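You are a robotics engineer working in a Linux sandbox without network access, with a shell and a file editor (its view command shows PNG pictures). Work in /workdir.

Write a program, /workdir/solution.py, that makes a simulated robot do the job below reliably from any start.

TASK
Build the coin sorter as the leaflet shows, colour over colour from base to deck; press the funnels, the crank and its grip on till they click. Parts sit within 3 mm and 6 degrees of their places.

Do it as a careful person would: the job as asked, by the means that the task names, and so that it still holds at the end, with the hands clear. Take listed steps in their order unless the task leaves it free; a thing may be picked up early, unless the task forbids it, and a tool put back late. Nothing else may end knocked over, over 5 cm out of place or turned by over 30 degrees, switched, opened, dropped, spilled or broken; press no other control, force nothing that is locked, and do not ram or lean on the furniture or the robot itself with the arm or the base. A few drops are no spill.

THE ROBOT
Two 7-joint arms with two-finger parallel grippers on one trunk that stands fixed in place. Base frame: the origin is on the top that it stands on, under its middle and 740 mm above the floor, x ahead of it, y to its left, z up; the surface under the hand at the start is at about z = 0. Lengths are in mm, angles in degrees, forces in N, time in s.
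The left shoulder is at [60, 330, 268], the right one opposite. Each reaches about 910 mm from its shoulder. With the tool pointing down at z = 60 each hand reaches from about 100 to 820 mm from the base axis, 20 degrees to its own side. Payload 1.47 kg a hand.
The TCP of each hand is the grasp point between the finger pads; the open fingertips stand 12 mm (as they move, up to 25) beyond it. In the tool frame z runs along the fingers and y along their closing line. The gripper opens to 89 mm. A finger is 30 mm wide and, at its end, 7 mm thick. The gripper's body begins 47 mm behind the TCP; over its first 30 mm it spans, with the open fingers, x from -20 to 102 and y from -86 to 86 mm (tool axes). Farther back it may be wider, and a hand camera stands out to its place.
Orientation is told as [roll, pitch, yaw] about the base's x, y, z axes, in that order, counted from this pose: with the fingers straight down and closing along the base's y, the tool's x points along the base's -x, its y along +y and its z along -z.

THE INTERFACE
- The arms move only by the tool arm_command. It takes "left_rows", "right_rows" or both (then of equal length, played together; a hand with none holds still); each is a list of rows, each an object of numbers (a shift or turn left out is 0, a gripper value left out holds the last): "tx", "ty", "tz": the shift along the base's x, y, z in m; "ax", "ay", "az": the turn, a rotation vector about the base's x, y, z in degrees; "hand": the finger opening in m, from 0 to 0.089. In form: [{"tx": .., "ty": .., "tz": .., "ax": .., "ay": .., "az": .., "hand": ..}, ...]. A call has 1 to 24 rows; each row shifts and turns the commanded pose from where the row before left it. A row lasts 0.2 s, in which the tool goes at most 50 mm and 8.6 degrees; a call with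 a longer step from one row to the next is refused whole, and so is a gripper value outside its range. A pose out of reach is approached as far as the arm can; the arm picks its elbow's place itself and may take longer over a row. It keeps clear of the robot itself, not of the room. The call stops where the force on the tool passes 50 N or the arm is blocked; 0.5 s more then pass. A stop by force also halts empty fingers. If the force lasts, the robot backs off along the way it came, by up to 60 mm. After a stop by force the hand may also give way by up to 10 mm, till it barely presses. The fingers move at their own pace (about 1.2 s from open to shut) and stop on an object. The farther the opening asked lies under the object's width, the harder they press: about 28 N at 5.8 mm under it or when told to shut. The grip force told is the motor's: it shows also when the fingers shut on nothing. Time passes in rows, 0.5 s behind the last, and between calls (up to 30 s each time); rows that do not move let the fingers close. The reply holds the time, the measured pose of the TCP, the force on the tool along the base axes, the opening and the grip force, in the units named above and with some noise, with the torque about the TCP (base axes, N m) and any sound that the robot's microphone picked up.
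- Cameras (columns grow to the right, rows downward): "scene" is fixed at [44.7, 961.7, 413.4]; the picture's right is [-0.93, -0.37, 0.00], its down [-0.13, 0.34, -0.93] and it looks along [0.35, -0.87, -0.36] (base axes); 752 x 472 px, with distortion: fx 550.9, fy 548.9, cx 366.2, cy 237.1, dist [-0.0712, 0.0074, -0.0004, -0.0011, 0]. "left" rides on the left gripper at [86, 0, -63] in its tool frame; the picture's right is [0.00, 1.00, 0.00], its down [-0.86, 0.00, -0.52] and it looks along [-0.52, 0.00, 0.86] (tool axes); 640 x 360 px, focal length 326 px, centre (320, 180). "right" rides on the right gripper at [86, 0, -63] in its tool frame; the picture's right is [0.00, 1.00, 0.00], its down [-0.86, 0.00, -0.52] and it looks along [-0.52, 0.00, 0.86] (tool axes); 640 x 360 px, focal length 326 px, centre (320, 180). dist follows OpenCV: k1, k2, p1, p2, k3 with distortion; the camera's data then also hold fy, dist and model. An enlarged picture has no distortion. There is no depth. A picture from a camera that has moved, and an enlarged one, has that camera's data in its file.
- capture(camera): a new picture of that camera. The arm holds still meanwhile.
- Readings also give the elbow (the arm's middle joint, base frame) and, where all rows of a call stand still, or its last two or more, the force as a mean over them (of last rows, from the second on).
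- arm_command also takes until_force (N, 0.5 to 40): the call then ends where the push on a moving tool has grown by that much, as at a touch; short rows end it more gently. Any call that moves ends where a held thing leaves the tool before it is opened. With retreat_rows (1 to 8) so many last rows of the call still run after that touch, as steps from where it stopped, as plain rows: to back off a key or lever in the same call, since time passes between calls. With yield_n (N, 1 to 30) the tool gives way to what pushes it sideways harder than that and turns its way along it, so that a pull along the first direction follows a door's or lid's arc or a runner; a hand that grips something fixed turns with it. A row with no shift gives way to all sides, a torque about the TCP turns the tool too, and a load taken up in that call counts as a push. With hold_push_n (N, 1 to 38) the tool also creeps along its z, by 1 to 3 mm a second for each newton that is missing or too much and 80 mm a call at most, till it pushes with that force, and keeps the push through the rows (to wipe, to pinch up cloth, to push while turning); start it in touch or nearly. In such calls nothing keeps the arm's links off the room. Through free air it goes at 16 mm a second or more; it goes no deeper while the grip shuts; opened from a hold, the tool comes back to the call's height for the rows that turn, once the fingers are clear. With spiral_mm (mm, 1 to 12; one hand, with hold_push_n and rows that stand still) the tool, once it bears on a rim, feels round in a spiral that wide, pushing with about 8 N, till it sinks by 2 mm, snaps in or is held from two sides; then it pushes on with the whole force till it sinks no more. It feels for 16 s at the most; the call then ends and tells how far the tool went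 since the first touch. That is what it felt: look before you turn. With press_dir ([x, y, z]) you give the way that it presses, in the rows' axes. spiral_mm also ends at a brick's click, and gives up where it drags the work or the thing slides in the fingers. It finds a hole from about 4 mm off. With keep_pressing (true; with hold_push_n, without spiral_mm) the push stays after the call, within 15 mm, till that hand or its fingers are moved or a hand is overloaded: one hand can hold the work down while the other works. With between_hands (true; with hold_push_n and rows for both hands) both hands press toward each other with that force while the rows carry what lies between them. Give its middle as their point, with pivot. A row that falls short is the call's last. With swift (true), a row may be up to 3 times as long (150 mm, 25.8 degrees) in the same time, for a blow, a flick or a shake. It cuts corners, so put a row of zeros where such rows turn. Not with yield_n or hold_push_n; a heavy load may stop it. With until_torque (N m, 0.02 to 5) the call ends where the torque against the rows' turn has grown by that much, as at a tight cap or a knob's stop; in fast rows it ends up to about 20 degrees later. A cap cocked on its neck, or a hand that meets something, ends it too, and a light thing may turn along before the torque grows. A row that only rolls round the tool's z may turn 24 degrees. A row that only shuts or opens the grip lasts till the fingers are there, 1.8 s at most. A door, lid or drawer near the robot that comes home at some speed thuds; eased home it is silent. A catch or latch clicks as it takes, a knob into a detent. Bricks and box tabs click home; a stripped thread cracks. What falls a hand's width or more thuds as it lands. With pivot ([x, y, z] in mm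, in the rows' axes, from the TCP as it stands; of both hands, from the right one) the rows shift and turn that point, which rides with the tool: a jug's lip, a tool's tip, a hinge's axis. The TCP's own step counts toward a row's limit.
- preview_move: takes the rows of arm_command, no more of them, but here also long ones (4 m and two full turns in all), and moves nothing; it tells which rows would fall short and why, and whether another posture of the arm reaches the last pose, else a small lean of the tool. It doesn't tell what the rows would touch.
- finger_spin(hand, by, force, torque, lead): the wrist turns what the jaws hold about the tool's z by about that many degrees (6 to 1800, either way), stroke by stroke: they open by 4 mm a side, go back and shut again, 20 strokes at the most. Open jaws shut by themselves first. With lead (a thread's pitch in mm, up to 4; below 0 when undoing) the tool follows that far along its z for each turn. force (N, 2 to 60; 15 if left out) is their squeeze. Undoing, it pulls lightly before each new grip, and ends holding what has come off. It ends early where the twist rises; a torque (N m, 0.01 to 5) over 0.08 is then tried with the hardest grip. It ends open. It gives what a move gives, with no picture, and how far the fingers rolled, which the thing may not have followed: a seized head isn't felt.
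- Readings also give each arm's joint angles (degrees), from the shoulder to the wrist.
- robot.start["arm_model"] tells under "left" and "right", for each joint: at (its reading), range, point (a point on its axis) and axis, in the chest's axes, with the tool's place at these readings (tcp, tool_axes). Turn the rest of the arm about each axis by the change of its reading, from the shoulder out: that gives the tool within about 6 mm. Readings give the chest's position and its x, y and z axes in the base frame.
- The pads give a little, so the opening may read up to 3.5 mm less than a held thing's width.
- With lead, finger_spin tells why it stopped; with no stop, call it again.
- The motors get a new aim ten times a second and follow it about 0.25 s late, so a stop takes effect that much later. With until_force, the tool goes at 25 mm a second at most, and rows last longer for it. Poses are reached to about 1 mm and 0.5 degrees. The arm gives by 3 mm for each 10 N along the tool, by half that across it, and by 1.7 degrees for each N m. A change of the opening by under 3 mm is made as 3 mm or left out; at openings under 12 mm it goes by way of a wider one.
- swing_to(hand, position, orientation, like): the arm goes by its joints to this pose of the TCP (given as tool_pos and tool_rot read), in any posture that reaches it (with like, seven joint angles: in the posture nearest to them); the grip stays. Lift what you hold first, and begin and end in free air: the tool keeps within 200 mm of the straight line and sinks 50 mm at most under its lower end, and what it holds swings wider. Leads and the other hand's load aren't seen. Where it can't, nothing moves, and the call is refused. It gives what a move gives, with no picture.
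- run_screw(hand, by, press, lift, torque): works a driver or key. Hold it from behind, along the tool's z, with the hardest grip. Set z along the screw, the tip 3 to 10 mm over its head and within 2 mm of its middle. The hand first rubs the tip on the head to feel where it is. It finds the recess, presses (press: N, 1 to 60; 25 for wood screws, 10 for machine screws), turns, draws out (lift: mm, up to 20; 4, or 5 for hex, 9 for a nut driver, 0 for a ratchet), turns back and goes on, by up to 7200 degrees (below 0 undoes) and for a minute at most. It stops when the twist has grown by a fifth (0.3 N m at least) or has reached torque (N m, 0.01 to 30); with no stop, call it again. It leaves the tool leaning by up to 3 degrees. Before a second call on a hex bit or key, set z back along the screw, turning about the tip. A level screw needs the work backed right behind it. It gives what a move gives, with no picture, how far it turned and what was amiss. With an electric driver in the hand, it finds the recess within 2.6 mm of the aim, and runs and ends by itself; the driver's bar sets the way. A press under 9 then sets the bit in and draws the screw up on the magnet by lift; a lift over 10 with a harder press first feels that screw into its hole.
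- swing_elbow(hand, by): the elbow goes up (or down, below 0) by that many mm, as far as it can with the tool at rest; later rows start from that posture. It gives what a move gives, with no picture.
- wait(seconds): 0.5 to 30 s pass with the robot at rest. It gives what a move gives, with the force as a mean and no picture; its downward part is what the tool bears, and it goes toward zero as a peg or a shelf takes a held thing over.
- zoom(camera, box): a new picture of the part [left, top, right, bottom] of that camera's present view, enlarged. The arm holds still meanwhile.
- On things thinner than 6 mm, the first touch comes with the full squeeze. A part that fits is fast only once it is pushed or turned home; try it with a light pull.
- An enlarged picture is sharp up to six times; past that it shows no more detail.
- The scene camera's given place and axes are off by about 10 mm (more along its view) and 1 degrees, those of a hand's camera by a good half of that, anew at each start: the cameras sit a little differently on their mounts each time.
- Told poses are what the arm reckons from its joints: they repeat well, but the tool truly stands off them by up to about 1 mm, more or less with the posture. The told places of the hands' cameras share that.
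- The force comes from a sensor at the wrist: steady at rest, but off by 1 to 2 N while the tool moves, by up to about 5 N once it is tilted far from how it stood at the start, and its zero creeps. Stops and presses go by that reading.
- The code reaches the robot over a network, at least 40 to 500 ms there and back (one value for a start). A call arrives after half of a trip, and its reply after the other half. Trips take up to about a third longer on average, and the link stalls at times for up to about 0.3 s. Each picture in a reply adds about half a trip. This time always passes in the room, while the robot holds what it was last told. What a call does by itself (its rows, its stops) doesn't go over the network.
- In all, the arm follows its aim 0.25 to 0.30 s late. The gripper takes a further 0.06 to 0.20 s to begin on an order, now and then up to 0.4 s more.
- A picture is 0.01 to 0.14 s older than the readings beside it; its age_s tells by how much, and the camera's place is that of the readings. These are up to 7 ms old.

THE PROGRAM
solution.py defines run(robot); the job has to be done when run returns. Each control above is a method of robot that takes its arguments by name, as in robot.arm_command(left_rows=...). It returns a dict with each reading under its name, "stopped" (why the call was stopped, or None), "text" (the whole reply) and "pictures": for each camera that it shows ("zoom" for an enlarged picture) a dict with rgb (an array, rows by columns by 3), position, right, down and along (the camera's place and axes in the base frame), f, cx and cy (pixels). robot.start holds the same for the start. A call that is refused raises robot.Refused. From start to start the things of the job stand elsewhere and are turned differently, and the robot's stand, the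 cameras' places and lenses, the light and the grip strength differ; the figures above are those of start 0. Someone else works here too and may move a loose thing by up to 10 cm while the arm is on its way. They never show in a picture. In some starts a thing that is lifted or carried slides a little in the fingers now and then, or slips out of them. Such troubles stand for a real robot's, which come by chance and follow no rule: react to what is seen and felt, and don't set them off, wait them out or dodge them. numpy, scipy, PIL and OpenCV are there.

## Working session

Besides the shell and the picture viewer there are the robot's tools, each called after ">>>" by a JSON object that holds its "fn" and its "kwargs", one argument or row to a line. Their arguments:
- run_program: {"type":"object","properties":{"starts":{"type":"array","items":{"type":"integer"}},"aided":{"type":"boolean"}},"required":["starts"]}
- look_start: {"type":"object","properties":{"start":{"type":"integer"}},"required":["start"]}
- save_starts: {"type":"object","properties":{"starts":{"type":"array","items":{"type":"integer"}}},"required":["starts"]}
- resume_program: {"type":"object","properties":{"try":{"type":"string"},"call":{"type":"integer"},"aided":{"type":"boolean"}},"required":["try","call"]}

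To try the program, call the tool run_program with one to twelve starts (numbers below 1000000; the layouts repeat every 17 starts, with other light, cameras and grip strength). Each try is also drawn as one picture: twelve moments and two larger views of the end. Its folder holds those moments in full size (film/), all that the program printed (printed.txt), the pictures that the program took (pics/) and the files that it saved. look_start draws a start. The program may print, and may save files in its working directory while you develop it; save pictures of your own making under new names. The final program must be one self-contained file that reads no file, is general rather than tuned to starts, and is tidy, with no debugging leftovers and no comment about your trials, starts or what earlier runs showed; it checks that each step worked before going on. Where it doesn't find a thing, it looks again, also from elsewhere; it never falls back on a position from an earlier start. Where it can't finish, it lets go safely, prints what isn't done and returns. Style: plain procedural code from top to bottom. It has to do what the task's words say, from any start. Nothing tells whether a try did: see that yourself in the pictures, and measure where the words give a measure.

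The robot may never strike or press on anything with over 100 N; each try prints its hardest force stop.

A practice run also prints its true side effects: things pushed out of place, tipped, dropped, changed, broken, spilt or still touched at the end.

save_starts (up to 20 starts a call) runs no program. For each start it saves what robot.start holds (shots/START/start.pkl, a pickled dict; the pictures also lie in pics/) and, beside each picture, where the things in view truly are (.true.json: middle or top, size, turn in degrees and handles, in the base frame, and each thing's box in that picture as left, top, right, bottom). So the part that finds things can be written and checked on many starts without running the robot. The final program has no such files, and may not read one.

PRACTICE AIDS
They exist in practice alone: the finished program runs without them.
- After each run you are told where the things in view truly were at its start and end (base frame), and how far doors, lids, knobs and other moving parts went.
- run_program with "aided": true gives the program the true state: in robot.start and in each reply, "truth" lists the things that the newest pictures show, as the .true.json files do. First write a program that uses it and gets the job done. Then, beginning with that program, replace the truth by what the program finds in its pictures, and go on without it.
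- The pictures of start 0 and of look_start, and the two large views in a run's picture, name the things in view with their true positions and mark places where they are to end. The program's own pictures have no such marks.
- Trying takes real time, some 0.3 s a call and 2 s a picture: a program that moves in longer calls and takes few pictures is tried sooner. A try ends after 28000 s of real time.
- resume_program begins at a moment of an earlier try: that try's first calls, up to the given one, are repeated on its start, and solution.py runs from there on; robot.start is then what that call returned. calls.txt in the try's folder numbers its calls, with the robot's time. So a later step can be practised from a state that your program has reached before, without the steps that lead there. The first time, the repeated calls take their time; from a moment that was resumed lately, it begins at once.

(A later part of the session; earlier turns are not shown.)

```bash
cd /workdir/dev; cat src/h_*.py src/i_*.py
```

```text
# ---------------------------------------------------------------- taking a part and putting it down

def follow(job, item, shot):
    """Correct a part's pose by a picture in which it should be about where it was, and tell whether it is."""
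    things, last = seen_things(job, item), item.pose
    quality, pose = settle(item, last, [shot], things, 2, paint=0.1)
    if quality < 0.65:
        near_by = find(item, [shot], things, area_around(middle_of(item), 15), heights=heights_for(item), in_view=0.3)
        quality, pose = max((quality + 0.05, pose), near_by, key=first)
    if note_pose(item, quality, pose) and max(pose_error(item, item.pose, last)) < 8:
        item.pose = aligned(item, item.pose, last)
        return True
    return False


def holds_load(job, arm):
    return max(arm.width - 4.5, 1.5) < opening_of(job, arm) < arm.width + 3


def close_on(job, item, plan):
    """Go to a part, correct the grasp by two pictures on the way down, and close the fingers on it."""
    arm, item.pose, plan.arm.width = plan.arm, plan.pose, plan.width
    travel(job, arm, plan.joints)
    set_fingers(job, arm, plan.width + PICK_PLAY)
    for _ in range(2):
        if not follow(job, item, photograph(job, arm, item)):
            if item.missing:
                job.refused.append(plan.joints)
            raise Setback(f'the {item.name} does not lie as it did')
        _, near, tool, _ = stations(item, item.pose, plan.grasp)
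        must_move(job, arm, near, until_force=8)
    item.missing = True
    if not move(job, arm, tool, stride=5, until_force=5) and norm((tool_of(job, arm) - tool)[:3, 3]) > 3:
        job.refused.append(plan.joints)
        raise Setback(f'the fingers met something on their way to the {item.name}')
    set_fingers(job, arm, 0)
    pause(job)
    if not holds_load(job, arm):
        raise Setback(f'the fingers did not close on the {item.name}')
    item.missing, item.origin = False, item.pose
    arm.load, arm.grasp = item, inverse(tool_of(job, arm)) @ item.pose
    arm.grasp[1, 3] += place(inverse(plan.grasp), item.middle)[1] - place(arm.grasp, item.middle)[1]


def take(job, item, plan):
    close_on(job, item, plan)
    arm, lifted = plan.arm, stations(item, item.pose, plan.grasp)[3]
    must_move(job, arm, shift(z=20) @ arm.aim, stride=5)
    must_move(job, arm, shift(z=lifted[2, 3] - arm.aim[2, 3]) @ arm.aim)


def carry(job, arm, goals, depth):
    """Bring the load high over the handiest of the goals, and tell which that is; None if none can be reached."""
    for _ in range(4):
        way = best_way(job, arm, arm.load, goals, inverse(arm.grasp), arm.width, depth)
        if way is None:
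            return None
        try:
            travel(job, arm, way[2])
            return way[1]
        except Setback:
            pause(job)
            if not holds_load(job, arm):
                raise
    return None


def measure_load(job, arm, shot):
    """Correct by a picture how the part sits in the fingers; it may have slid."""
    item, best = arm.load, (0, None)
    if not holds_load(job, arm):
        raise Setback(f'the {item.name} has slipped out')
    pivot = place(inverse(item.pose) @ shot.tool, 12 * UP)
    for slide, tilt in [(0, 0), (5, 0), (0, 8), (0, -8), (10, 0), (0, 18), (0, -18), (6, 12), (6, -12), (15, 0)]:
        guess = varied(item.pose, np.r_[-slide * UP, tilt * shot.tool[:3, 1]], pivot)
        pose, share = fit(item, guess, [shot], [2, 0.4, 2, 0.7, 3, 1.5], axes=shot.tool[:3, :3],
                          widths=(10, 7, 5, 3, 2, 1.5))
        if share > best[0] + 0.03:
            best = share, pose
        if best[0] > 0.6:
            break
    if best[0] < 0.3:
        raise Setback(f'the {item.name} cannot be made out in the fingers')
    item.pose = best[1]
    arm.grasp = inverse(shot.tool) @ item.pose


def tool_for(arm, goal):
    """The pose of the tool that has its load at the goal, with the least turn from where it is."""
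    return aligned(arm.load, goal, arm.load.pose) @ inverse(arm.grasp)


def let_go(job, arm):
    """Open the fingers and draw the hand back."""
    item, arm.load = arm.load, None
    set_fingers(job, arm, arm.width + RELEASE_PLAY)
    far, near, _, _ = stations(item, item.pose, inverse(arm.grasp))
    must_move(job, arm, near, stride=8)
    must_move(job, arm, far)


def lay_down(job, arm, goals):
    """Put the load down at one of the goals and let go; tell whether any of them could be reached."""
    item, goal = arm.load, carry(job, arm, goals, 0)
    if goal is None:
        return False
    try:
        measure_load(job, arm, photograph(job, arm))
    except Setback:
        if not holds_load(job, arm):
            raise
    target = tool_for(arm, goal)
    if move(job, arm, shift(z=25) @ target, until_force=6):
        move(job, arm, shift(z=-3) @ target, stride=2, until_force=3)
    let_go(job, arm)
    item.missing = not follow(job, item, photograph(job, arm, item))
    return True


def set_aside(job, item):
    """Move a part to where there is room to take it in another way; tell whether that could be done."""
    for goals in places_aside(job, item):
        plan = plan_transfer(job, item, goals, 0)
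        if plan is not None:
            take(job, item, plan)
            if not lay_down(job, plan.arm, goals):
                raise Setback(f'the {item.name} cannot be set aside')
            return True
    return False


# ---------------------------------------------------------------- putting a part in

def shift_built(job, anchor, pose):
    """Take a new pose for a part of the sorter; what is built on it goes along, and if it went far, all does."""
    change = pose @ inverse(anchor.pose)
    far = norm((pose - anchor.pose)[:3, 3]) > 8
    for item in job.built[0 if far else job.built.index(anchor):]:
        item.pose = change @ item.pose


def measure_anchor(job, anchor, shots):
    """Correct by pictures where a part of the sorter is, and tell whether it is still about there."""
    things = seen_things(job, anchor) + [arm.load for arm in job.arms.values() if arm.load is not None]
    pose, share = fit(anchor, anchor.pose, shots, [3, 3, 0.4, 0.03, 0.03, 3], things, widths=(8, 5, 3, 2, 1.5))
    if share > 0.45:
        shift_built(job, anchor, pose)
    return share > 0.45


def locate_anchor(job, arms, anchor):
    """Search for a part of the sorter round the place where it was."""
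    target = anchor.pose[:3, 3]
    for lean in (15, 30):
        shots = look_around(job, arms, target, [(400, lean)] * 2)
        if measure_anchor(job, anchor, shots):
            return
        quality, pose = find(anchor, shots, [], area_around(target, 140), [LEVEL], [target[2]], in_view=0.4)
        if quality > 0.25:
            yaw = yaw_of(aligned(anchor, pose, anchor.pose))
            shift_built(job, anchor, shift(*pose[:2, 3], target[2]) @ turn(2, yaw))
            if measure_anchor(job, anchor, shots):
                return
    raise Setback(f'the {anchor.name} is not to be found')


def bear(job, arm, zero, push):
    """Move the aim so that the tool bears down with this force and gives way to the side."""
    felt = force_of(job, arm) - zero - push * UP
    along = arm.aim[:3, 2]
    step = 0.17 * (felt + along * (along @ felt))
    move(job, arm, shift(*(step * min(1, 3 / max(norm(step), 1e-6)))) @ arm.aim)
    pause(job)


def push_home(job, arm, target, clicks, most):
    """Go down to the tool's pose at which the part is home, giving way to the side; tell whether it got there.

    While the tool does not sink, the push grows up to the force most.
    """
    pause(job)
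    zero, job.sounds = force_of(job, arm), ''
    move(job, arm, shift(z=-1) @ target, stride=3, until_force=4)
    pause(job)
    push, stalled, before = 6, 0, np.inf
    for _ in range(40):
        felt, gap = (force_of(job, arm) - zero)[2], tool_of(job, arm)[2, 3] - target[2, 3]
        if 'snap' in job.sounds or (not clicks and gap < 1.5 and felt > 3) or stalled > 2 or gap < -4:
            break
        if before - gap < 0.6:
            stalled += push == most
            push = min(push + 6, most)
        before = gap
        bear(job, arm, zero, push)
    if norm(force_of(job, arm) - zero) > 4:
        move(job, arm, shift(*(tool_of(job, arm) - arm.aim)[:3, 3]) @ arm.aim)
    return 'snap' in job.sounds or -4 < gap < 1.5 + 2 * clicks


def put_in(job, arm, step):
    """Line the load up over its place by a picture, put it in and let go."""
    item, anchor, lined_up = step.item, step.anchor, False
    for nudge in [(0, 0), (0, 0), (0, 0), *around(1.5, (0, 180, 90, 270))]:
        if not lined_up and carry(job, arm, same_poses(item, goal_of(step)), step.depth) is None:
            break
        must_move(job, arm, shift(z=step.depth + 22) @ tool_for(arm, goal_of(step)), until_force=8)
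        shot = photograph(job, arm)
        measure_load(job, arm, shot)
        if item.kind == 'tube' and mouth_evidence(item, item.pose, [shot], []) < -6:
            arm.grasp, item.origin = arm.grasp @ end_over_end(item), item.origin @ end_over_end(item)
            raise Setback(f'the {item.name} is held upside down')
        lined_up = item.kind == 'deck' or measure_anchor(job, anchor, [shot])
        if not lined_up:
            must_move(job, arm, stations(item, item.pose, inverse(arm.grasp))[3])
            locate_anchor(job, [arm], anchor)
            continue
        target = shift(*nudge) @ tool_for(arm, goal_of(step))
        must_move(job, arm, shift(z=step.depth + 14) @ target)
        if push_home(job, arm, target, step.clicks, 27 if step.clicks else 14):
            step.clicked = 'snap' in job.sounds
            return let_go(job, arm)
    raise Setback(f'the {item.name} does not go in')


def press(job, step):
    """Press a part that stands at its place down with the fingertips, till it clicks."""
    item = step.item
    opening, top = {'funnel': (34, 26), 'crank': (11, 12), 'grip': (0, 29.2)}[item.kind]
    ways = []
    for frame in turn(2, (0, 180)[:1 + bool(item.period)]):
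        grasp = grasp_of(opening, top, 0, frame).pose
        for arm in free_arms(job):
            way = best_way(job, arm, item, same_poses(item, goal_of(step)), grasp, opening - PICK_PLAY)
            ways += [(way[0] + 30 * arm.resting, arm, grasp, *way[1:])] if way else []
    if not ways:
        raise Setback(f'the {item.name} cannot be reached to press it')
    _, arm, grasp, planned, joints = min(ways, key=first)
    travel(job, arm, joints)
    set_fingers(job, arm, opening)
    if not follow(job, item, photograph(job, arm, item)):
        raise Setback(f'the {item.name} does not stand as it did')
    seat = shift(*item.pose[:2, 3] - planned[:2, 3]) @ planned
    far, near, tool, _ = stations(item, seat, grasp)
    must_move(job, arm, shift(z=5) @ near, until_force=8)
    push_home(job, arm, tool, True, 38)
    step.clicked |= 'snap' in job.sounds
    must_move(job, arm, far)
    return arm


def sits_right(job, step, shots):
    """Whether the pictures show the part at its place; its pose is set to what they show."""
    item, goal = step.item, goal_of(step)
    quality, pose = settle(item, goal, shots, seen_things(job, item), 3)
    off, turned = pose_error(item, pose, goal)
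    item.missing, item.pose = quality < 0.35, aligned(item, pose, goal)
    return not item.missing and off < 2.6 and turned < 4


def confirm(job, step, shots):
    """Whether the part sits at its place, by the pictures or else by a closer look from two sides."""
    item = step.item
    if not (measure_anchor(job, step.anchor, shots) and sits_right(job, step, shots)):
        item.missing, item.pose = False, goal_of(step)
        shots = look_around(job, free_arms(job), middle_of(item), [(240, 30)] * 2, item, margin=50)
        measure_anchor(job, step.anchor, shots)
        if not sits_right(job, step, shots):
            return False
    item.pose = goal_of(step)
    return True
# ---------------------------------------------------------------- the job

TRIES = 6


def withdraw(job, arm):
    """Rise clear of the parts; fingers that hold nothing for certain open first."""
    pause(job)
    arm.aim = tool_of(job, arm)
    if arm.load is not None and not holds_load(job, arm):
        arm.load.missing, arm.load = True, None
    if arm.load is None:
        if opening_of(job, arm) < arm.width + 5:
            set_fingers(job, arm, arm.width + PICK_PLAY)
        move(job, arm, arm.aim @ shift(z=-40))
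    lowest = place(arm.aim, hand_balls(job, arm)[:, :3])[:, 2].min()
    move(job, arm, shift(z=max(CRUISING_HEIGHT - lowest, 30)) @ arm.aim)


def put_back(job, arm):
    """Get rid of the load safely: where it came from, on a spare place, or on what is under the hand."""
    item = arm.load
    for goals in [same_poses(item, item.origin), *places_aside(job, item)]:
        if lay_down(job, arm, goals):
            return
    move(job, arm, shift(z=-underside(item, item.pose)) @ arm.aim, until_force=3)
    let_go(job, arm)
    item.missing = True


def free_hand(job, arm):
    """Get a hand clear of the parts and empty."""
    for _ in range(3):
        try:
            withdraw(job, arm)
            if arm.load is not None:
                put_back(job, arm)
            return
        except Setback as setback:
            print(f'Setback: {setback}.')


def recover(job, setback):
    """After a setback, get the hands free and search for the parts that have gone missing."""
    print(f'Setback: {setback}.')
    for arm in job.arms.values():
        if not arm.resting:
            free_hand(job, arm)
    try:
        for item in job.kit * 2:
            if item.missing and item.pose is not None and not locate(job, item):
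                item.pose = None
    except Setback as setback:
        print(f'Setback: {setback}.')


def look_over_base(job):
    """Measure the base anew; the funnels and pillars that do not sit right on it count as not built."""
    base = job.kit[0]
    shots = look_around(job, free_arms(job), middle_of(base), [(320, 25)] * 2, base, margin=15)
    if not measure_anchor(job, base, shots):
        locate_anchor(job, free_arms(job), base)
    for step in job.steps:
        if step.item.kind in ('funnel', 'pillar') and not confirm(job, step, shots):
            job.built.remove(step.item)
            raise Setback(f'the {step.item.name} does not sit right')


def bring(job, step):
    """Take a part to its place, by way of a spare place if it cannot go there as it lies. Tells the arm."""
    item = step.item
    for _ in range(3):
        if item.missing and not locate(job, item):
            raise Setback(f'the {item.name} is not to be found')
        plan = plan_step(job, step)
        if plan is not None:
            take(job, item, plan)
            put_in(job, plan.arm, step)
            return plan.arm
        if step.tries == 1 or not set_aside(job, item):
            break
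    raise Setback(f'the {item.name} cannot be reached')


def stands_at_place(step):
    off, turned = pose_error(step.item, step.item.pose, goal_of(step))
    return off < 7 and turned < 12


def do_step(job, step):
    """Put a part in, press it till it clicks if it is to, and make sure that it sits right."""
    item = step.item
    if item.kind == 'deck':
        look_over_base(job)
    if item.missing or not (step.clicks and stands_at_place(step)):
        arm = bring(job, step)
        seated = confirm(job, step, [photograph(job, arm)])
    else:
        seated = False
    if step.clicks and not (seated and step.clicked) and not item.missing and stands_at_place(step):
        arm = press(job, step)
        seated = confirm(job, step, [photograph(job, arm)])
    if not seated:
        raise Setback(f'the {item.name} does not sit right')
    job.built.append(item)
    job.refused = []


def make_room_ahead(job):
    """Set aside the parts near the base that the growing sorter would make hard to reach."""
    for step in (step for step in job.steps if step.anchor is not job.kit[0]):
        item = step.item
        for _ in range(3):
            try:
                if not item.missing and distance(job.kit[:1], middle_of(item), 150.0) < 150:
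                    plan = plan_ahead(job, step)
                    if plan is None or plan.cost > 170:
                        set_aside(job, item)
                break
            except Setback as setback:
                recover(job, setback)


def build(job):
    """Go through the leaflet's steps, stage by stage; within a stage, a part that gives trouble waits its turn."""
    while True:
        waiting = [step for step in job.steps if step.item not in job.built]
        if not waiting:
            return
        step = min(waiting, key=lambda step: (step.stage, step.tries))
        if step.tries == TRIES:
            raise Setback(f'the {step.item.name} could not be put in')
        step.tries += 1
        try:
            do_step(job, step)
        except Setback as setback:
            recover(job, setback)


def turn_crank(job, angle):
    """Take the crank by its grip and turn it about the deck's post."""
    deck, _, star, _, grip = job.kit[-5:]
    changes = deck.pose @ turn(2, np.linspace(0, angle, int(abs(angle) / 8) + 2)[1:]) @ inverse(deck.pose)
    plan = plan_transfer(job, grip, changes[-1] @ same_poses(grip, grip.pose), 0)
    if plan is None:
        raise Setback('the grip cannot be reached')
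    arm = plan.arm
    close_on(job, grip, plan)
    start, last = arm.aim, grip.pose
    for change in changes:
        move(job, arm, change @ start, stride=2, until_force=8)
    let_go(job, arm)
    grip.pose = last
    shift_built(job, star, changes[-1] @ star.pose)


def set_crank(job):
    """See that the star wheel and the crank point as the leaflet shows, turn them if not, and tell whether they do."""
    deck, _, star, crank, grip = job.kit[-5:]
    for _ in range(TRIES):
        try:
            shots = look_around(job, free_arms(job), middle_of(star), [(290, 20)] * 2, deck, margin=15)
            for anchor in (deck, star, crank):
                if not measure_anchor(job, anchor, shots):
                    locate_anchor(job, free_arms(job), anchor)
            grip.missing, grip.pose = False, goal_of(job.steps[-1])
            astray = [yaw_of(inverse(deck.pose) @ item.pose) for item in (star, crank)]
            astray[0] -= 90 * round((astray[0] - astray[1]) / 90)
            if abs(np.mean(astray)) < 2.5:
                return np.abs(astray).max() < 6
            turn_crank(job, -np.mean(astray))
        except Setback as setback:
            print(f'Setback: {setback}.')
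            for arm in job.arms.values():
                arm.load = None
                if not arm.resting:
                    free_hand(job, arm)
    return False


def run(robot):
    kit = make_kit()
    job = Record(robot=robot, readings=dict(robot.start), sounds='', room=make_room(), kit=kit, built=kit[:1],
                 steps=make_steps(kit), arms={name: make_arm(robot.start, name) for name in HANDS}, overview=[],
                 refused=[], dice=np.random.default_rng(0))
    for arm in job.arms.values():
        arm.aim = tool_of(job, arm)
    not_done = []
    try:
        survey(job)
        make_room_ahead(job)
        build(job)
        if not set_crank(job):
            not_done.append('the crank does not point as the leaflet shows')
    except Setback as setback:
        print(f'Stopped: {setback}.')
    for arm in job.arms.values():
        try:
            park(job, arm)
        except Setback:
            free_hand(job, arm)
    for step in job.steps:
        if step.item not in job.built:
            not_done.append(f'the {step.item.name} is not in place')
        elif step.clicks and not step.clicked:
            not_done.append(f'the {step.item.name} has not clicked')
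    print('Not done: ' + '; '.join(not_done) + '.' if not_done else 'The coin sorter is built.')
```

```bash
cd /workdir/dev; cat harness.py rs.py mv.py ed.py build.sh t10.py t14.py t13.py
```

```text
# ---- dev harness
import pickle, time, copy, sys, traceback
np.set_printoptions(precision=1, suppress=True, linewidth=250)
LOG = open('log.txt', 'w', buffering=1)
DEV = Record(job=None, t=0, n=0, calls=0, depth=0, text='')
def log(*a): print(f'{DEV.t:6.1f} #{DEV.calls:<4d}' + ' ' * DEV.depth, *a, file=LOG)
def brief(v):
    if isinstance(v, np.ndarray):
        if v.shape == (4, 4): return f'<{v[:3, 3]} z{(v[:3, 2] * 100).round().astype(int)} a{np.degrees(np.arctan2(v[1, 0], v[0, 0])):.1f}>'
        return str(v) if v.size < 10 else '[..]'
    if hasattr(v, 'name'): return v.name
    if hasattr(v, 'item') and hasattr(v, 'anchor'): return v.item.name
    if hasattr(v, 'rgb'): return f'shot{v.n}'
    if hasattr(v, 'joints'): return f'plan {v.arm.name} c{v.cost:.0f} tool {brief(v.pose @ v.grasp)} q{v.joints.round()}'
    if isinstance(v, (float, np.floating)): return f'{v:.2f}'
    if isinstance(v, (tuple, list)): return '(' + ','.join(map(brief, v[:8])) + ')' if len(v) < 9 else '(..)'
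    return '' if isinstance(v, Record) else str(v)
def wrap(name, args=(), start=False, after=None, quiet=False):
    f = globals()[name]
    def g(*a, **k):
        t = time.process_time(); head = name + ' ' + ' '.join(brief(a[i]) for i in args if i < len(a))
        if start: log('>', head)
        DEV.depth += 1
        try: r = f(*a, **k)
        except Setback as e:
            DEV.depth -= 1; log(head, '!!', e); raise
        DEV.depth -= 1; t = time.process_time() - t
        if quiet and r is None and DEV.depth > 1: return r
        if not start or r is not None or after: log(head, '=', brief(r), after(*a) if after else '', f'[{t:.0f}s]' if t > 2 else '')
        return r
    globals()[name] = g
_order = order
def order(job, control, **k):
    DEV.job = job; DEV.calls += 1
    try: r = _order(job, control, **k)
    except Setback as e:
        log('REFUSED', control, str(e.__context__)[:200], k.get('like') and np.array(k['like']).round()); raise
    DEV.t = r.get('time_s', DEV.t)
    extra = [l for l in r['text'].split('\n') if l and not l.startswith(('left_', 'right_', 'chest', 'time_s', 'left j', 'right j'))]
    text = ' / '.join(extra).replace('the force on the tool changed by as much as was asked', 'touch').split('; the commanded')
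    if extra and control not in ('capture', 'zoom'): log('   |', control, text[0][:200], r.get('heard', '') if len(text) > 1 else '')
    return r
_photograph = photograph
def photograph(job, arm, *a, **k):
    s = _photograph(job, arm, *a, **k); DEV.n += 1; s.n = DEV.n
    pickle.dump(dict(arm=arm.name, mount=arm.mount, gains=arm.gains, tool=s.tool, focal=s.focal, centre=s.centre, opening=opening_of(job, arm),
                     png=cv2.imencode('.png', s.rgb)[1], poses=[None if p.missing else p.pose for p in job.kit], room=[(t.name, t.pose) for t in job.room],
                     load=arm.load and job.kit.index(arm.load)), open(f'shot{s.n}.pkl', 'wb'))
    return s
_fit = fit
def fit(item, pose, shots, *a, **k):
    r = _fit(item, pose, shots, *a, **k); DEV.share = r[1]; DEV.fits = getattr(DEV, 'fits', 0) + 1
    return r
_bear = bear
def bear(job, arm, zero, push):
    log(f'  bear {push}: at', tool_of(job, arm)[:3, 3], 'aim', arm.aim[:3, 3], 'F', force_of(job, arm) - zero, 'w', opening_of(job, arm)); return _bear(job, arm, zero, push)
_measure_load = measure_load
def measure_load(job, arm, shot):
    g = arm.grasp; DEV.fits = 0
    try: _measure_load(job, arm, shot)
    finally:
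        m = arm.load.middle; d = arm.grasp @ inverse(g)
        log(f'measure_load shot{shot.n} d', place(arm.grasp, m) - place(g, m), Rotation.from_matrix(d[:3, :3]).as_rotvec(degrees=True), f'share {DEV.share:.2f} fits {DEV.fits} w', opening_of(job, arm))
_settle = settle
def settle(*a, **k):
    r = _settle(*a, **k); DEV.q = r[0]; return r
_note = note_pose
def note_pose(item, quality, pose):
    DEV.q = quality; return _note(item, quality, pose)
sh = lambda job, item, *a: f'{DEV.share:.2f} {brief(item.pose)}'
qu = lambda job, item, *a: f'q{DEV.q:.2f} {brief(item.pose)}'
_find = find
def find(item, shots, things, area=BENCH, *a, **k):
    t = time.process_time(); r = _find(item, shots, things, area, *a, **k)
    if np.ptp(area[:, 0]) > 40 and (item.kind != 'base' or len(shots) > 1): log('find', item.name, f'{shots[0].n}-{shots[-1].n}', brief(r), f'[{time.process_time() - t:.0f}s]')
    return r
wrap('calibrate', (1,), after=lambda job, arm, base: f'{DEV.share:.2f} {brief(base.pose)} mount {arm.mount[:3, 3]}')
wrap('inspect', (1,), after=lambda job, item: f'shot{DEV.n} ' + qu(job, item)); wrap('locate', (1,), True); wrap('plan_transfer', (1,), quiet=True); wrap('follow', (1, 2), after=qu)
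wrap('measure_anchor', (1,), after=sh); wrap('push_home', (2,), after=lambda job, arm, *a: brief(tool_of(job, arm)) + job.sounds.strip())
wrap('sits_right', (1, 2), after=lambda job, step, s: f'q{DEV.q:.2f} off {(inverse(goal_of(step)) @ step.item.pose)[:3, 3]} {brief(pose_error(step.item, step.item.pose, goal_of(step)))}')
wrap('do_step', (1,), True); wrap('withdraw', (1,), True); wrap('carry', (1,), after=lambda job, arm, *a: f'{joints_of(job, arm).round()}')
for name in ('set_aside', 'press', 'put_back', 'look_over_base', 'set_crank', 'turn_crank'): wrap(name, (1,), True)
wrap('locate_anchor', (2,), True); wrap('spare_places', (1,)); wrap('check_loose_parts', (), after=lambda job, s: [i.name for i in job.kit if i.missing])
_run = run
def run(robot):
    t = time.time()
    try: _run(robot)
    except Exception:
        log(traceback.format_exc()); print('CRASH', traceback.format_exc()[-300:])
    log('end; cpu', round(time.process_time()), 'wall', round(time.time() - t))
from dv import *
import glob as _g
def rundir(n,s=None):
    g=_g.glob(f'/workdir/runs/{int(n):03d}_start{"*" if s is None else s}'); return g[0]
def getshot(d,n):
    D=pickle.load(open(f'{d}/shot{n}.pkl','rb'))
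    arm=Record(name=D['arm'],mount=D['mount'],gains=D['gains'],load=None)
    kit=make_kit()
    for p,q in zip(kit,D['poses']): p.pose=q; p.missing=q is None
    room=make_room()
    for name,pose in D['room']:
        if name=='leaflet': L=make_leaflet(); L.pose=pose; L.missing=False; room.append(L)
    s=Record(arm=arm,rgb=cv2.imdecode(D['png'],1),tool=D['tool'],focal=D['focal'],centre=D['centre'],fingers=thing('fingers',finger_solids(D['opening']),D['tool']),layers={},kit=kit,room=room,n=n,D=D)
    return s
def named(s,name): return next(p for p in s.kit if p.name==name)
def others(s,item): return [p for p in s.kit+s.room if p.pose is not None and p is not item and p.name!='bounds']
if __name__=='__main__':
    a=sys.argv[1:]; raw='-r' in a; a=[x for x in a if x!='-r']; d=rundir(*a[0].split(':')); ims=[]
    for n in a[1:]:
        s=getshot(d,int(n)); K=[p for p in s.kit if p.pose is not None]
        im=s.rgb.copy() if raw else cv2.resize(draw(s,K,things=K),None,fx=.5,fy=.5,interpolation=cv2.INTER_AREA)
        cv2.putText(im,n,(4,16),0,.5,(255,255,0),1); ims.append(im)
    mont(ims,'/tmp/v.png',2)
from rs import *
ims=[]; raw='-r' in sys.argv
for a in [x for x in sys.argv[1:] if x!='-r']:
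    r,s,n=a.split(':'); sh=getshot(rundir(r,s),int(n)); K=[p for p in sh.kit if p.pose is not None]
    im=sh.rgb.copy() if raw else cv2.resize(draw(sh,K,things=K),None,fx=.5,fy=.5,interpolation=cv2.INTER_AREA)
    cv2.putText(im,a,(4,16),0,.5,(255,255,0),1); ims.append(im)
mont(ims,'/tmp/v.png',2)
def sub(p,a,b,n=1):
    p='/workdir/dev/'+p if '/' in p or p=='harness.py' else __import__('glob').glob(f'/workdir/dev/src/{p}_*.py')[0]
    s=open(p).read(); assert s.count(a)>=1,(p,a); open(p,'w').write(s.replace(a,b) if n==0 else s.replace(a,b,n))
def putdef(p,name,text):
    import re,glob
    p=glob.glob(f'/workdir/dev/src/{p}_*.py')[0]; s=open(p).read()
    m=re.search(rf'^def {name}\(.*?(?=^\S|\Z)',s,re.S|re.M); i=m.start()
    m2=re.search(r'^\S',s[i+4:],re.M); m2=re.search(r'\n\n\n(?=\S)',s[i:]); j=i+m2.start()+3 if m2 else len(s)
    open(p,'w').write((s[:i]+(text.strip('\n')+'\n\n\n' if text.strip() else '')+s[j:]).rstrip('\n')+'\n')
#!/bin/bash
# usage: build.sh [extra files]; concatenates src into ../solution.py
cd /workdir/dev
python - "$@" <<'P'
import glob,sys
parts=[open(f).read().strip('\n') for f in sorted(glob.glob('src/*.py'))+sys.argv[1:]]
open('../solution.py','w').write('\n\n\n'.join(parts)+'\n')
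P
python -m py_compile ../solution.py && wc -l ../solution.py
from rs import *
d=rundir(14); S=[getshot(d,n) for n in range(1,9)]; last=getshot(d,19); cal={'right':last.arm,'left':getshot(d,83).arm}
import pickle
start=pickle.load(open(glob.glob('/workdir/shots/0/start.pkl')[0],'rb'))
job=Record(readings=dict(start),room=last.room,kit=last.kit,built=last.kit[:1],steps=make_steps(last.kit),arms={n:make_arm(start,n) for n in HANDS},overview=S,refused=[],dice=np.random.default_rng(0))
for s in S: s.arm=cal[s.arm.name]
for arm in job.arms.values():
    spot = shift(330, 1.25 * arm.shoulder[1] + 90 * (arm.shoulder[1] < 0), 350)
    arm.rest=min(filter(None,[best_posture(job, arm, [spot @ turn(2, yaw) @ FINGERS_DOWN]) for yaw in range(0, 360, 30)]), key=first)[1]
g=job.kit[-1]; note_pose(g,1,g.pose)
t=time.time(); print(plan_ahead(job,job.steps[-1]),time.time()-t)
print(spare_places(job,g))
for goals in places_aside(job,g):
    t=time.time(); p=plan_transfer(job,g,goals,0); print(p and (p.cost,p.arm.name,(p.pose@p.grasp)[:3,2],p.width),time.time()-t)
print(goals[:,:3,2])
g.pose=goals[1]; p=plan_ahead(job,job.steps[-1]); print(p and (p.cost,p.arm.name,(p.pose@p.grasp)[:3,2],p.width))
from rs import *
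import re
for d in sorted(glob.glob('/workdir/runs/01[56]*')):
    txt=open(d+'/log.txt').read(); out=[]
    for n,a in re.findall(r'follow (\w+ tube|grip|crank) shot(\d+)',txt):
        s=getshot(d,int(a)); it=named(s,n)
        if it.pose is None: continue
        job=Record(room=s.room,kit=s.kit,arms={}); last=it.pose
        ok=follow(job,it,s)
        if not ok or n in('grip','crank'): out.append(f'{n}{a}:{ok} {it.missing} {np.round(pose_error(it,it.pose,last),1)} z{underside(it,it.pose):.1f}')
    print(d[-10:],'; '.join(out))
from rs import *
import re
for d in sorted(glob.glob('/workdir/runs/01[56]*')):
    txt=open(d+'/log.txt').read(); out=[]
    L=[(n,[int(a)]) for n,a in re.findall(r'follow (\w+ tube|grip) shot(\d+)',txt)]+[(n,[int(a)-1,int(a)]) for n,a in re.findall(r'inspect (\w+ tube|grip) = True shot(\d+)',txt)]+[(n,[int(a)]) for n,a in re.findall(r'sits_right (\w+ tube) \(shot(\d+)\)',txt)]
    for n,ns in L:
        S=[getshot(d,k) for k in ns]; it=named(S[0],n)
        if it.pose is None: continue
        T=others(S[0],it); q,p=settle(it,it.pose,S,T,3)
        f=p@end_over_end(it); q2,f=settle(it,f,S,T,1)
        up=abs(p[2,2])>.9
        if up and p[2,2]<0: p,f,q,q2=f,p,q2,q
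        a,b=mouth_evidence(it,p,S,T),mouth_evidence(it,f,S,T)
        out.append(f"{a:.0f}/{b:.0f}" if up else f"[{n[:3]}{ns[0]} q{q:.2f}/{q2:.2f} e{a:.0f}/{b:.0f}]")
    print(d[-10:],' '.join(out))
```

```bash
cd /workdir/runs; grep -n "pillar" 017_start113/log.txt | grep -n "do_step" | head -20; awk '/> do_step pillar/{c++} c>=1' 017_start113/log.txt | cut -c1-220 | head -150
```

```text
9:201: 818.7 #465  > do_step pillar
13:281:1022.7 #629  do_step pillar !! the pillar does not go in
16:289:1044.3 #641  > do_step pillar
21:302:1091.6 #672  > do_step pillar
23:304:1091.6 #672  do_step pillar !! the pillar cannot be reached
24:306:1095.7 #675  > do_step pillar
29:317:1145.5 #704  > do_step pillar
34:328:1190.0 #733  > do_step pillar
39:333:1190.0 #733  do_step pillar !! the pillar cannot be reached
40:335:1194.8 #736  > do_step pillar
45:340:1194.8 #736  do_step pillar !! the pillar cannot be reached
46:342:1199.2 #739  > do_step pillar
51:347:1199.2 #739  do_step pillar !! the pillar cannot be reached
52:349:1203.6 #742  > do_step pillar
57:354:1203.6 #742  do_step pillar !! the pillar cannot be reached
58:358:1208.0 #745  > do_step pillar
63:363:1208.0 #745  do_step pillar !! the pillar cannot be reached
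 818.7 #465  > do_step pillar
 818.7 #465   plan_transfer pillar = plan right c45 tool <[407.5 -36.  107.6] z[   0    0 -100] a27.7> q[-20.  -1.  60. 124.   1.  57.  12.]  [3s]
 826.3 #469   follow pillar shot83 = True q0.85 <[407.1 -36.4   8.4] z[  0   0 100] a-152.3> 
 830.3 #472   follow pillar shot84 = True q0.88 <[407.  -36.5   8.3] z[  0   0 100] a-152.3> 
 843.3 #479   carry right = <[289.8 207.3   9.3] z[  0   0 100] a-82.6> [ 40.  26.  35.  87. -15.  72. -21.] 
 848.9 #482   measure_load shot85 d [ 2.   0.7 -2.3] [ 0.4 -0.7 -0. ] share 0.86 fits 1 w 18.0
 848.9 #482   measure_anchor base = True 0.75 <[371.5 143.6   0.1] z[  0   0 100] a-82.7> 
 854.4 #485       | arm_command stopped in row 9 (right hand): touch 
 855.6 #486      bear 6: at [289.1 204.6 107.4] aim [289.1 204.2 107.4] F [-0.8  1.7  0.4] w 18.0
 857.7 #488      bear 12: at [289.2 205.  107.4] aim [288.9 204.5 105.5] F [-1.3 -0.1  4.2] w 18.0
 859.9 #490      bear 14: at [289.1 205.1 107.4] aim [288.7 204.5 102.8] F [-0.9 -1.   7.2] w 18.0
 862.0 #492      bear 14: at [289.2 205.2 107.3] aim [288.6 204.4 100.5] F [-1.5 -1.1 10. ] w 18.0
 864.2 #494      bear 14: at [289.4 205.9 107.3] aim [288.3 204.2  99.2] F [-1.7 -1.8 12.8] w 18.0
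 866.3 #496      bear 14: at [289.5 205.9 107.2] aim [288.1 203.9  98.8] F [-1.6 -1.8 13. ] w 18.0
 869.4 #499   push_home <[289.1 204.2 105.6] z[   1    1 -100] a97.3> = False <[289.4 205.9 107.3] z[   1    1 -100] a97.2> 
 872.7 #502   measure_load shot86 d [ 0.1  0.1 -0.2] [-0.  -0.4 -0. ] share 0.82 fits 1 w 18.0
 872.7 #502   measure_anchor base = True 0.75 <[371.9 143.8  -0.1] z[  0   0 100] a-82.8> 
 878.2 #505       | arm_command stopped in row 10 (right hand): touch 
 879.4 #506      bear 6: at [289.1 204.6 107.3] aim [289.5 204.1 107.3] F [-0.3  0.3  0.7] w 18.0
 881.5 #508      bear 12: at [289.2 204.6 107.3] aim [289.5 204.2 105.5] F [-0.9 -0.4  4.5] w 18.0
 883.7 #510      bear 14: at [289.4 204.7 107.3] aim [289.3 204.1 103. ] F [-1.4 -0.6  7.4] w 18.0
 885.9 #512      bear 14: at [289.6 205.2 107.3] aim [289.1 204.  100.7] F [-1.8 -1.  10.1] w 18.0
 888.1 #514      bear 14: at [289.5 205.6 107.2] aim [288.8 203.9  99.4] F [-1.1 -1.4 11.7] w 18.0
 890.3 #516      bear 14: at [289.5 205.6 107.2] aim [288.6 203.6  98.6] F [-1.5 -1.3 13. ] w 18.0
 893.4 #519   push_home <[289.5 204.1 105.2] z[   1    2 -100] a97.3> = False <[289.4 205.6 107.2] z[   0    2 -100] a97.3> 
 896.7 #522   measure_load shot87 d [-0.2  0.  -0.2] [-0.  -0.8 -0. ] share 0.86 fits 1 w 18.0
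 896.7 #522   measure_anchor base = True 0.77 <[371.8 143.7  -0.3] z[  0   0 100] a-82.8> 
 902.1 #525       | arm_command stopped in row 10 (right hand): touch 
 903.3 #526      bear 6: at [289.3 204.  107.3] aim [289.5 203.7 107.3] F [-0.7  0.7  0.8] w 18.0
 905.5 #528      bear 12: at [289.3 204.2 107.2] aim [289.4 203.8 105.5] F [-0.6  0.2  3.2] w 18.0
 907.7 #530      bear 14: at [289.4 204.9 107. ] aim [289.3 203.9 102.5] F [-1.1 -1.   7.9] w 18.0
 909.8 #532      bear 14: at [289.3 205.2 107. ] aim [289.1 203.8 100.5] F [-0.8 -0.8 10.4] w 18.0
 912.1 #534      bear 14: at [289.4 205.7 107.1] aim [288.9 203.6  99.3] F [-1.3 -2.6 13.9] w 18.0
 914.2 #536      bear 14: at [289.5 205.6 107. ] aim [288.7 203.2  99.2] F [-1.6 -1.5 13.4] w 18.0
 917.4 #539   push_home <[289.5 203.7 104.7] z[   0    3 -100] a97.3> = False <[289.1 205.9 107.1] z[   0    3 -100] a97.3> 
 920.5 #542   measure_load shot88 d [-0.2  0.1  0. ] [-0.1 -0.3 -0. ] share 0.84 fits 1 w 18.0
 920.5 #542   measure_anchor base = True 0.77 <[371.7 143.5  -0.3] z[  0   0 100] a-82.9> 
 926.0 #545       | arm_command stopped in row 10 (right hand): touch 
 927.2 #546      bear 6: at [290.  204.3 107.2] aim [291.  203.6 107.2] F [-2.9  1.4  0.9] w 18.0
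 929.4 #548      bear 12: at [290.  204.4 107.2] aim [290.5 203.9 105.5] F [-2.9  0.7  2.7] w 18.0
 931.5 #550      bear 14: at [289.9 205.  107. ] aim [290.1 204.  102.5] F [-2.5 -1.4  7.6] w 18.0
 933.7 #552      bear 14: at [289.6 205.6 107.1] aim [289.7 203.8 100.3] F [-3.  -1.4 10.3] w 18.0
 935.8 #554      bear 14: at [289.5 205.6 107.1] aim [289.2 203.6  99.1] F [-2.7 -1.3 12.9] w 18.0
 938.0 #556      bear 14: at [289.5 205.7 107.1] aim [288.7 203.4  98.7] F [-2.7 -1.2 12.8] w 18.0
 941.1 #559   push_home <[291.  203.6 104.8] z[   0    4 -100] a97.3> = False <[289.6 205.8 107.1] z[   0    4 -100] a97.4> 
 944.4 #562   measure_load shot89 d [-0.4 -0.1 -0. ] [ 0.2 -0.8  0. ] share 0.84 fits 1 w 18.0
 944.4 #562   measure_anchor base = True 0.75 <[371.8 143.7  -0.3] z[  0   0 100] a-82.7> 
 949.6 #565       | arm_command stopped in row 9 (right hand): touch 
 950.8 #566      bear 6: at [288.5 204.1 107. ] aim [288.  203.4 107. ] F [0.1 0.3 0.8] w 18.0
 952.9 #568      bear 12: at [288.5 204.2 107. ] aim [288.  203.5 105.2] F [ 0.  -0.1  3. ] w 18.0
 955.1 #570      bear 14: at [288.5 204.7 106.9] aim [288.  203.6 102.2] F [-0.5 -0.9  8.8] w 18.0
 957.3 #572      bear 14: at [288.5 204.9 106.8] aim [288.  203.5 100.5] F [-0.4 -1.3 10.2] w 18.0
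 959.4 #574      bear 14: at [288.5 205.2 106.8] aim [287.9 203.3  99.2] F [-0.7 -1.9 11.8] w 18.0
 961.6 #576      bear 14: at [288.6 205.1 106.8] aim [287.8 203.   98.5] F [-1.  -1.4 13.1] w 18.0
 964.8 #579   push_home <[288.  203.4 104.7] z[   0    5 -100] a97.4> = False <[288.6 205.3 106.8] z[   1    5 -100] a97.4> 
 968.0 #582   measure_load shot90 d [-0.3  0.  -0.1] [-0.1 -1.  -0. ] share 0.89 fits 1 w 18.0
 968.0 #582   measure_anchor base = True 0.77 <[371.8 143.5  -0.3] z[  0   0 100] a-82.8> 
 972.5 #585       | arm_command stopped in row 7 (right hand): touch 
 973.7 #586      bear 6: at [289.4 204.7 116.9] aim [289.7 204.5 116.5] F [-0.4 -0.4 -0.1] w 18.0
 976.1 #588      bear 6: at [289.2 204.6 115.7] aim [289.6 204.5 114.4] F [-0.2 -0.3 -0.1] w 18.0
 978.3 #590      bear 6: at [289.4 204.7 112.9] aim [289.6 204.5 112.4] F [-0.8 -0.6 -0.2] w 18.0
 980.6 #592      bear 6: at [289.4 204.4 110.8] aim [289.4 204.5 110.3] F [-0.3 -0.4 -0.3] w 18.0
 982.7 #594      bear 6: at [289.2 204.5 109. ] aim [289.4 204.5 108.1] F [-0.2 -0.2  0. ] w 18.0
 984.9 #596      bear 6: at [289.2 204.5 107. ] aim [289.4 204.5 106.1] F [-0.1  0.   0.3] w 17.6
 987.1 #598      bear 12: at [289.3 204.8 107. ] aim [289.3 204.6 104.2] F [-0.4 -0.9  3.9] w 17.6
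 989.2 #600      bear 14: at [289.4 205.4 107.1] aim [289.3 204.5 101.4] F [-0.8 -1.8  7.1] w 17.6
 991.4 #602      bear 14: at [289.6 205.7 107. ] aim [289.1 204.3  99.1] F [-1.7 -3.3 11.9] w 17.6
 993.6 #604      bear 14: at [289.4 205.8 107. ] aim [288.8 203.7  98.4] F [-0.9 -2.9 11.5] w 17.6
 995.7 #606      bear 14: at [289.5 205.6 107. ] aim [288.7 203.3  97.6] F [-1.3 -2.5 12.5] w 17.6
 998.8 #609   push_home <[289.7 204.5 104.5] z[   0    7 -100] a97.4> = False <[289.2 205.4 107.3] z[   0    7 -100] a97.4> 
1002.0 #612   measure_load shot91 d [-0.6 -0.   0.2] [ 0. -1.  0.] share 0.91 fits 1 w 17.6
1002.0 #612   measure_anchor base = True 0.78 <[371.6 143.5  -0.5] z[  0   0 100] a-82.8> 
1007.6 #615       | arm_command stopped in row 10 (right hand): touch 
1008.8 #616      bear 6: at [289.5 202.4 107.3] aim [289.4 201.4 107.3] F [-0.8  2.   0.7] w 17.6
1010.9 #618      bear 12: at [289.5 202.7 107.3] aim [289.3 201.8 105.5] F [-1.   0.4  4.5] w 17.6
1013.1 #620      bear 14: at [289.8 203.  107. ] aim [289.1 202.  102.9] F [-1.3 -1.   7.9] w 17.6
1015.2 #622      bear 14: at [289.7 203.3 107. ] aim [288.9 201.9 100.9] F [-1.2 -0.8 10.4] w 17.6
1017.4 #624      bear 14: at [289.7 203.5 107. ] aim [288.7 201.8  99.7] F [-1.4 -1.2 11.8] w 17.6
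1019.5 #626      bear 14: at [289.8 204.1 106.7] aim [288.4 201.6  98.9] F [-1.3 -1.  13.2] w 17.6
1022.7 #629   push_home <[289.4 201.4 104.6] z[   0    8 -100] a97.4> = False <[289.8 204.1 106.7] z[  -1    9 -100] a97.4> 
1022.7 #629  do_step pillar !! the pillar does not go in
1022.7 #629  > withdraw right
1026.0 #631  > put_back right
1026.0 #631   spare_places pillar = ([ 460. -360.    0.],[ 360. -360.    0.],[ 180. -100.    0.])  
1028.2 #632   carry right = <[407.  -36.5   8.3] z[  0   0 100] a-107.3> [ 24.  -7.  15. 125.   5.  57. -37.] 
1029.4 #634   measure_load shot92 d [-1.6  0.1  1.6] [-0.3  0.4 -0.1] share 0.89 fits 1 w 17.6
1038.3 #636      | arm_command stopped in row 15 (right hand): touch 
1044.3 #641   follow pillar shot93 = True q0.79 <[407.  -36.6   7.5] z[  0   0 100] a-107.1> 
1044.3 #641  > do_step pillar
1044.3 #641   plan_transfer pillar = plan right c46 tool <[ 407.  -102.2  107.8] z[   0    0 -100] a55.1> q[ -3. -10.  35. 132.   7.  56. -27.]  [2s]
1051.0 #645   follow pillar shot94 = True q0.87 <[ 407.6 -102.2    8. ] z[  0   0 100] a-124.9> 
1054.9 #648   follow pillar shot95 = True q0.90 <[ 407.6 -102.     8.4] z[  0   0 100] a-124.9> 
1067.8 #655   carry right = <[308.3  61.9   8.6] z[  0   0 100] a-97.8> [ -8.  -2.  65. 117.   3.  64. -26.] 
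1073.4 #658   measure_load shot96 d [-0.4  0.7  0.3] [0.6 0.3 0. ] share 0.71 fits 1 w 17.6
1073.4 #658   measure_anchor base = True 0.81 <[373.  144.   -0.5] z[  0   0 100] a-82.5> 
1079.2 #661       | arm_command stopped in row 10 (right hand): touch 
1080.4 #662      bear 6: at [309.   62.7 108.1] aim [309.1  62.7 108.1] F [-0.2 -0.2  0.7] w 17.6
1082.6 #664      bear 12: at [309.1  62.8 108.1] aim [309.1  62.7 106.3] F [-0.3 -0.8  3. ] w 17.6
1085.7 #667   push_home <[309.1  62.7 108. ] z[   1   -1 -100] a82.0> = True <[309.   63.3 108.2] z[   1   -1 -100] a82.0> 
1091.6 #672   measure_anchor base = True 0.89 <[372.8 143.9  -0.5] z[  0   0 100] a-82.6> 
1091.6 #672   sits_right pillar (shot97) = True q0.83 off [-0.1  0.1 -0.2] (0.24,0.04) 
1091.6 #672  > do_step pillar
1091.6 #672   plan_transfer pillar = None  
1091.6 #672  do_step pillar !! the pillar cannot be reached
1091.6 #672  > withdraw right
1095.7 #675  > do_step pillar
1095.7 #675   plan_transfer pillar = plan right c63 tool <[ 407.4 -230.5  107.3] z[ -2 -26 -97] a-94.8> q[-16. -14.  41. 135.  -5.  63. 120.]  [5s]
1106.9 #679   follow pillar shot98 = True q0.86 <[ 406.  -233.7    8.5] z[  0   0 100] a85.2> 
1110.8 #682   follow pillar shot99 = True q0.86 <[ 406.1 -233.8    8.8] z[  0   0 100] a85.2> 
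1124.6 #689   carry right = <[435.8 225.8   8.4] z[  0   0 100] a-112.6> [ 37.  30.  23.  83. -10.  55.  -6.] 
1130.2 #692   measure_load shot100 d [0.2 0.7 0.2] [0.4 0.1 0.5] share 0.87 fits 1 w 18.0
1130.2 #692   measure_anchor base = True 0.82 <[371.2 144.6   0.1] z[  0   0 100] a-82.7> 
1136.5 #696      bear 6: at [432.  223.9 108.1] aim [432.  223.6 107. ] F [ 0.  -0.3  2.3] w 18.0
1139.6 #699   push_home <[432.  223.6 108. ] z[ 11  23 -97] a67.3> = True <[431.8 223.8 108.1] z[ 11  23 -97] a67.2> 
1145.5 #704   measure_anchor base = True 0.77 <[371.4 144.5   0.2] z[  0   0 100] a-82.6> 
1145.5 #704   sits_right pillar (shot101) = True q0.87 off [-0.1  0.6  1.5] (1.60,0.01) 
1145.5 #704  > do_step pillar
1145.5 #704   plan_transfer pillar = plan right c36 tool <[407.2 -36.8 106.5] z[   0    0 -100] a42.9> q[ 36.  -0.   4. 124.   0.  56.  -3.]  [2s]
1152.5 #708   follow pillar shot102 = True q0.86 <[406.8 -36.9   8. ] z[  0   0 100] a-137.1> 
1156.4 #711   follow pillar shot103 = True q0.89 <[406.7 -37.    8. ] z[  0   0 100] a-137.1> 
1168.8 #718   carry right = <[289.6 207.5   9.3] z[  0   0 100] a-97.6> [ 55.  23.  14.  87.  -5.  71. -12.] 
1174.4 #721   measure_load shot104 d [ 0.2  0.9 -0.1] [ 0.4  0.4 -0. ] share 0.79 fits 1 w 18.0
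1174.4 #721   measure_anchor base = True 0.79 <[371.8 143.5  -0.1] z[  0   0 100] a-82.8> 
1181.0 #725      bear 6: at [289.7 207.1 107.7] aim [289.2 207.  107. ] F [0.1 0.1 0.9] w 18.0
1184.3 #728   push_home <[289.2 207.  108. ] z[   0   -1 -100] a82.4> = True <[289.6 207.  107.7] z[   0   -1 -100] a82.4> 
1190.0 #733   measure_anchor base = True 0.84 <[371.6 143.2  -0.4] z[  0   0 100] a-82.8> 
1190.0 #733   sits_right pillar (shot105) = True q0.85 off [-0.4  0.3  0.2] (0.61,0.03) 
1190.0 #733  > do_step pillar
1190.0 #733   plan_transfer pillar = None  
1190.0 #733   > set_aside pillar
1190.0 #733    spare_places pillar = ([ 460. -360.    0.],[ 360. -360.    0.],[ 180. -100.    0.])  
1190.0 #733   set_aside pillar = False  
1190.0 #733  do_step pillar !! the pillar cannot be reached
1190.0 #733  > withdraw right
1194.8 #736  > do_step pillar
1194.8 #736   plan_transfer pillar = None  
1194.8 #736   > set_aside pillar
1194.8 #736    spare_places pillar = ([ 460. -360.    0.],[ 360. -360.    0.],[ 180. -100.    0.])  
1194.8 #736   set_aside pillar = False  
1194.8 #736  do_step pillar !! the pillar cannot be reached
1194.8 #736  > withdraw right
1199.2 #739  > do_step pillar
1199.2 #739   plan_transfer pillar = None  
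1199.2 #739   > set_aside pillar
1199.2 #739    spare_places pillar = ([ 460. -360.    0.],[ 360. -360.    0.],[ 180. -100.    0.])  
1199.2 #739   set_aside pillar = False  
1199.2 #739  do_step pillar !! the pillar cannot be reached
1199.2 #739  > withdraw right
1203.6 #742  > do_step pillar
1203.6 #742   plan_transfer pillar = None  
```

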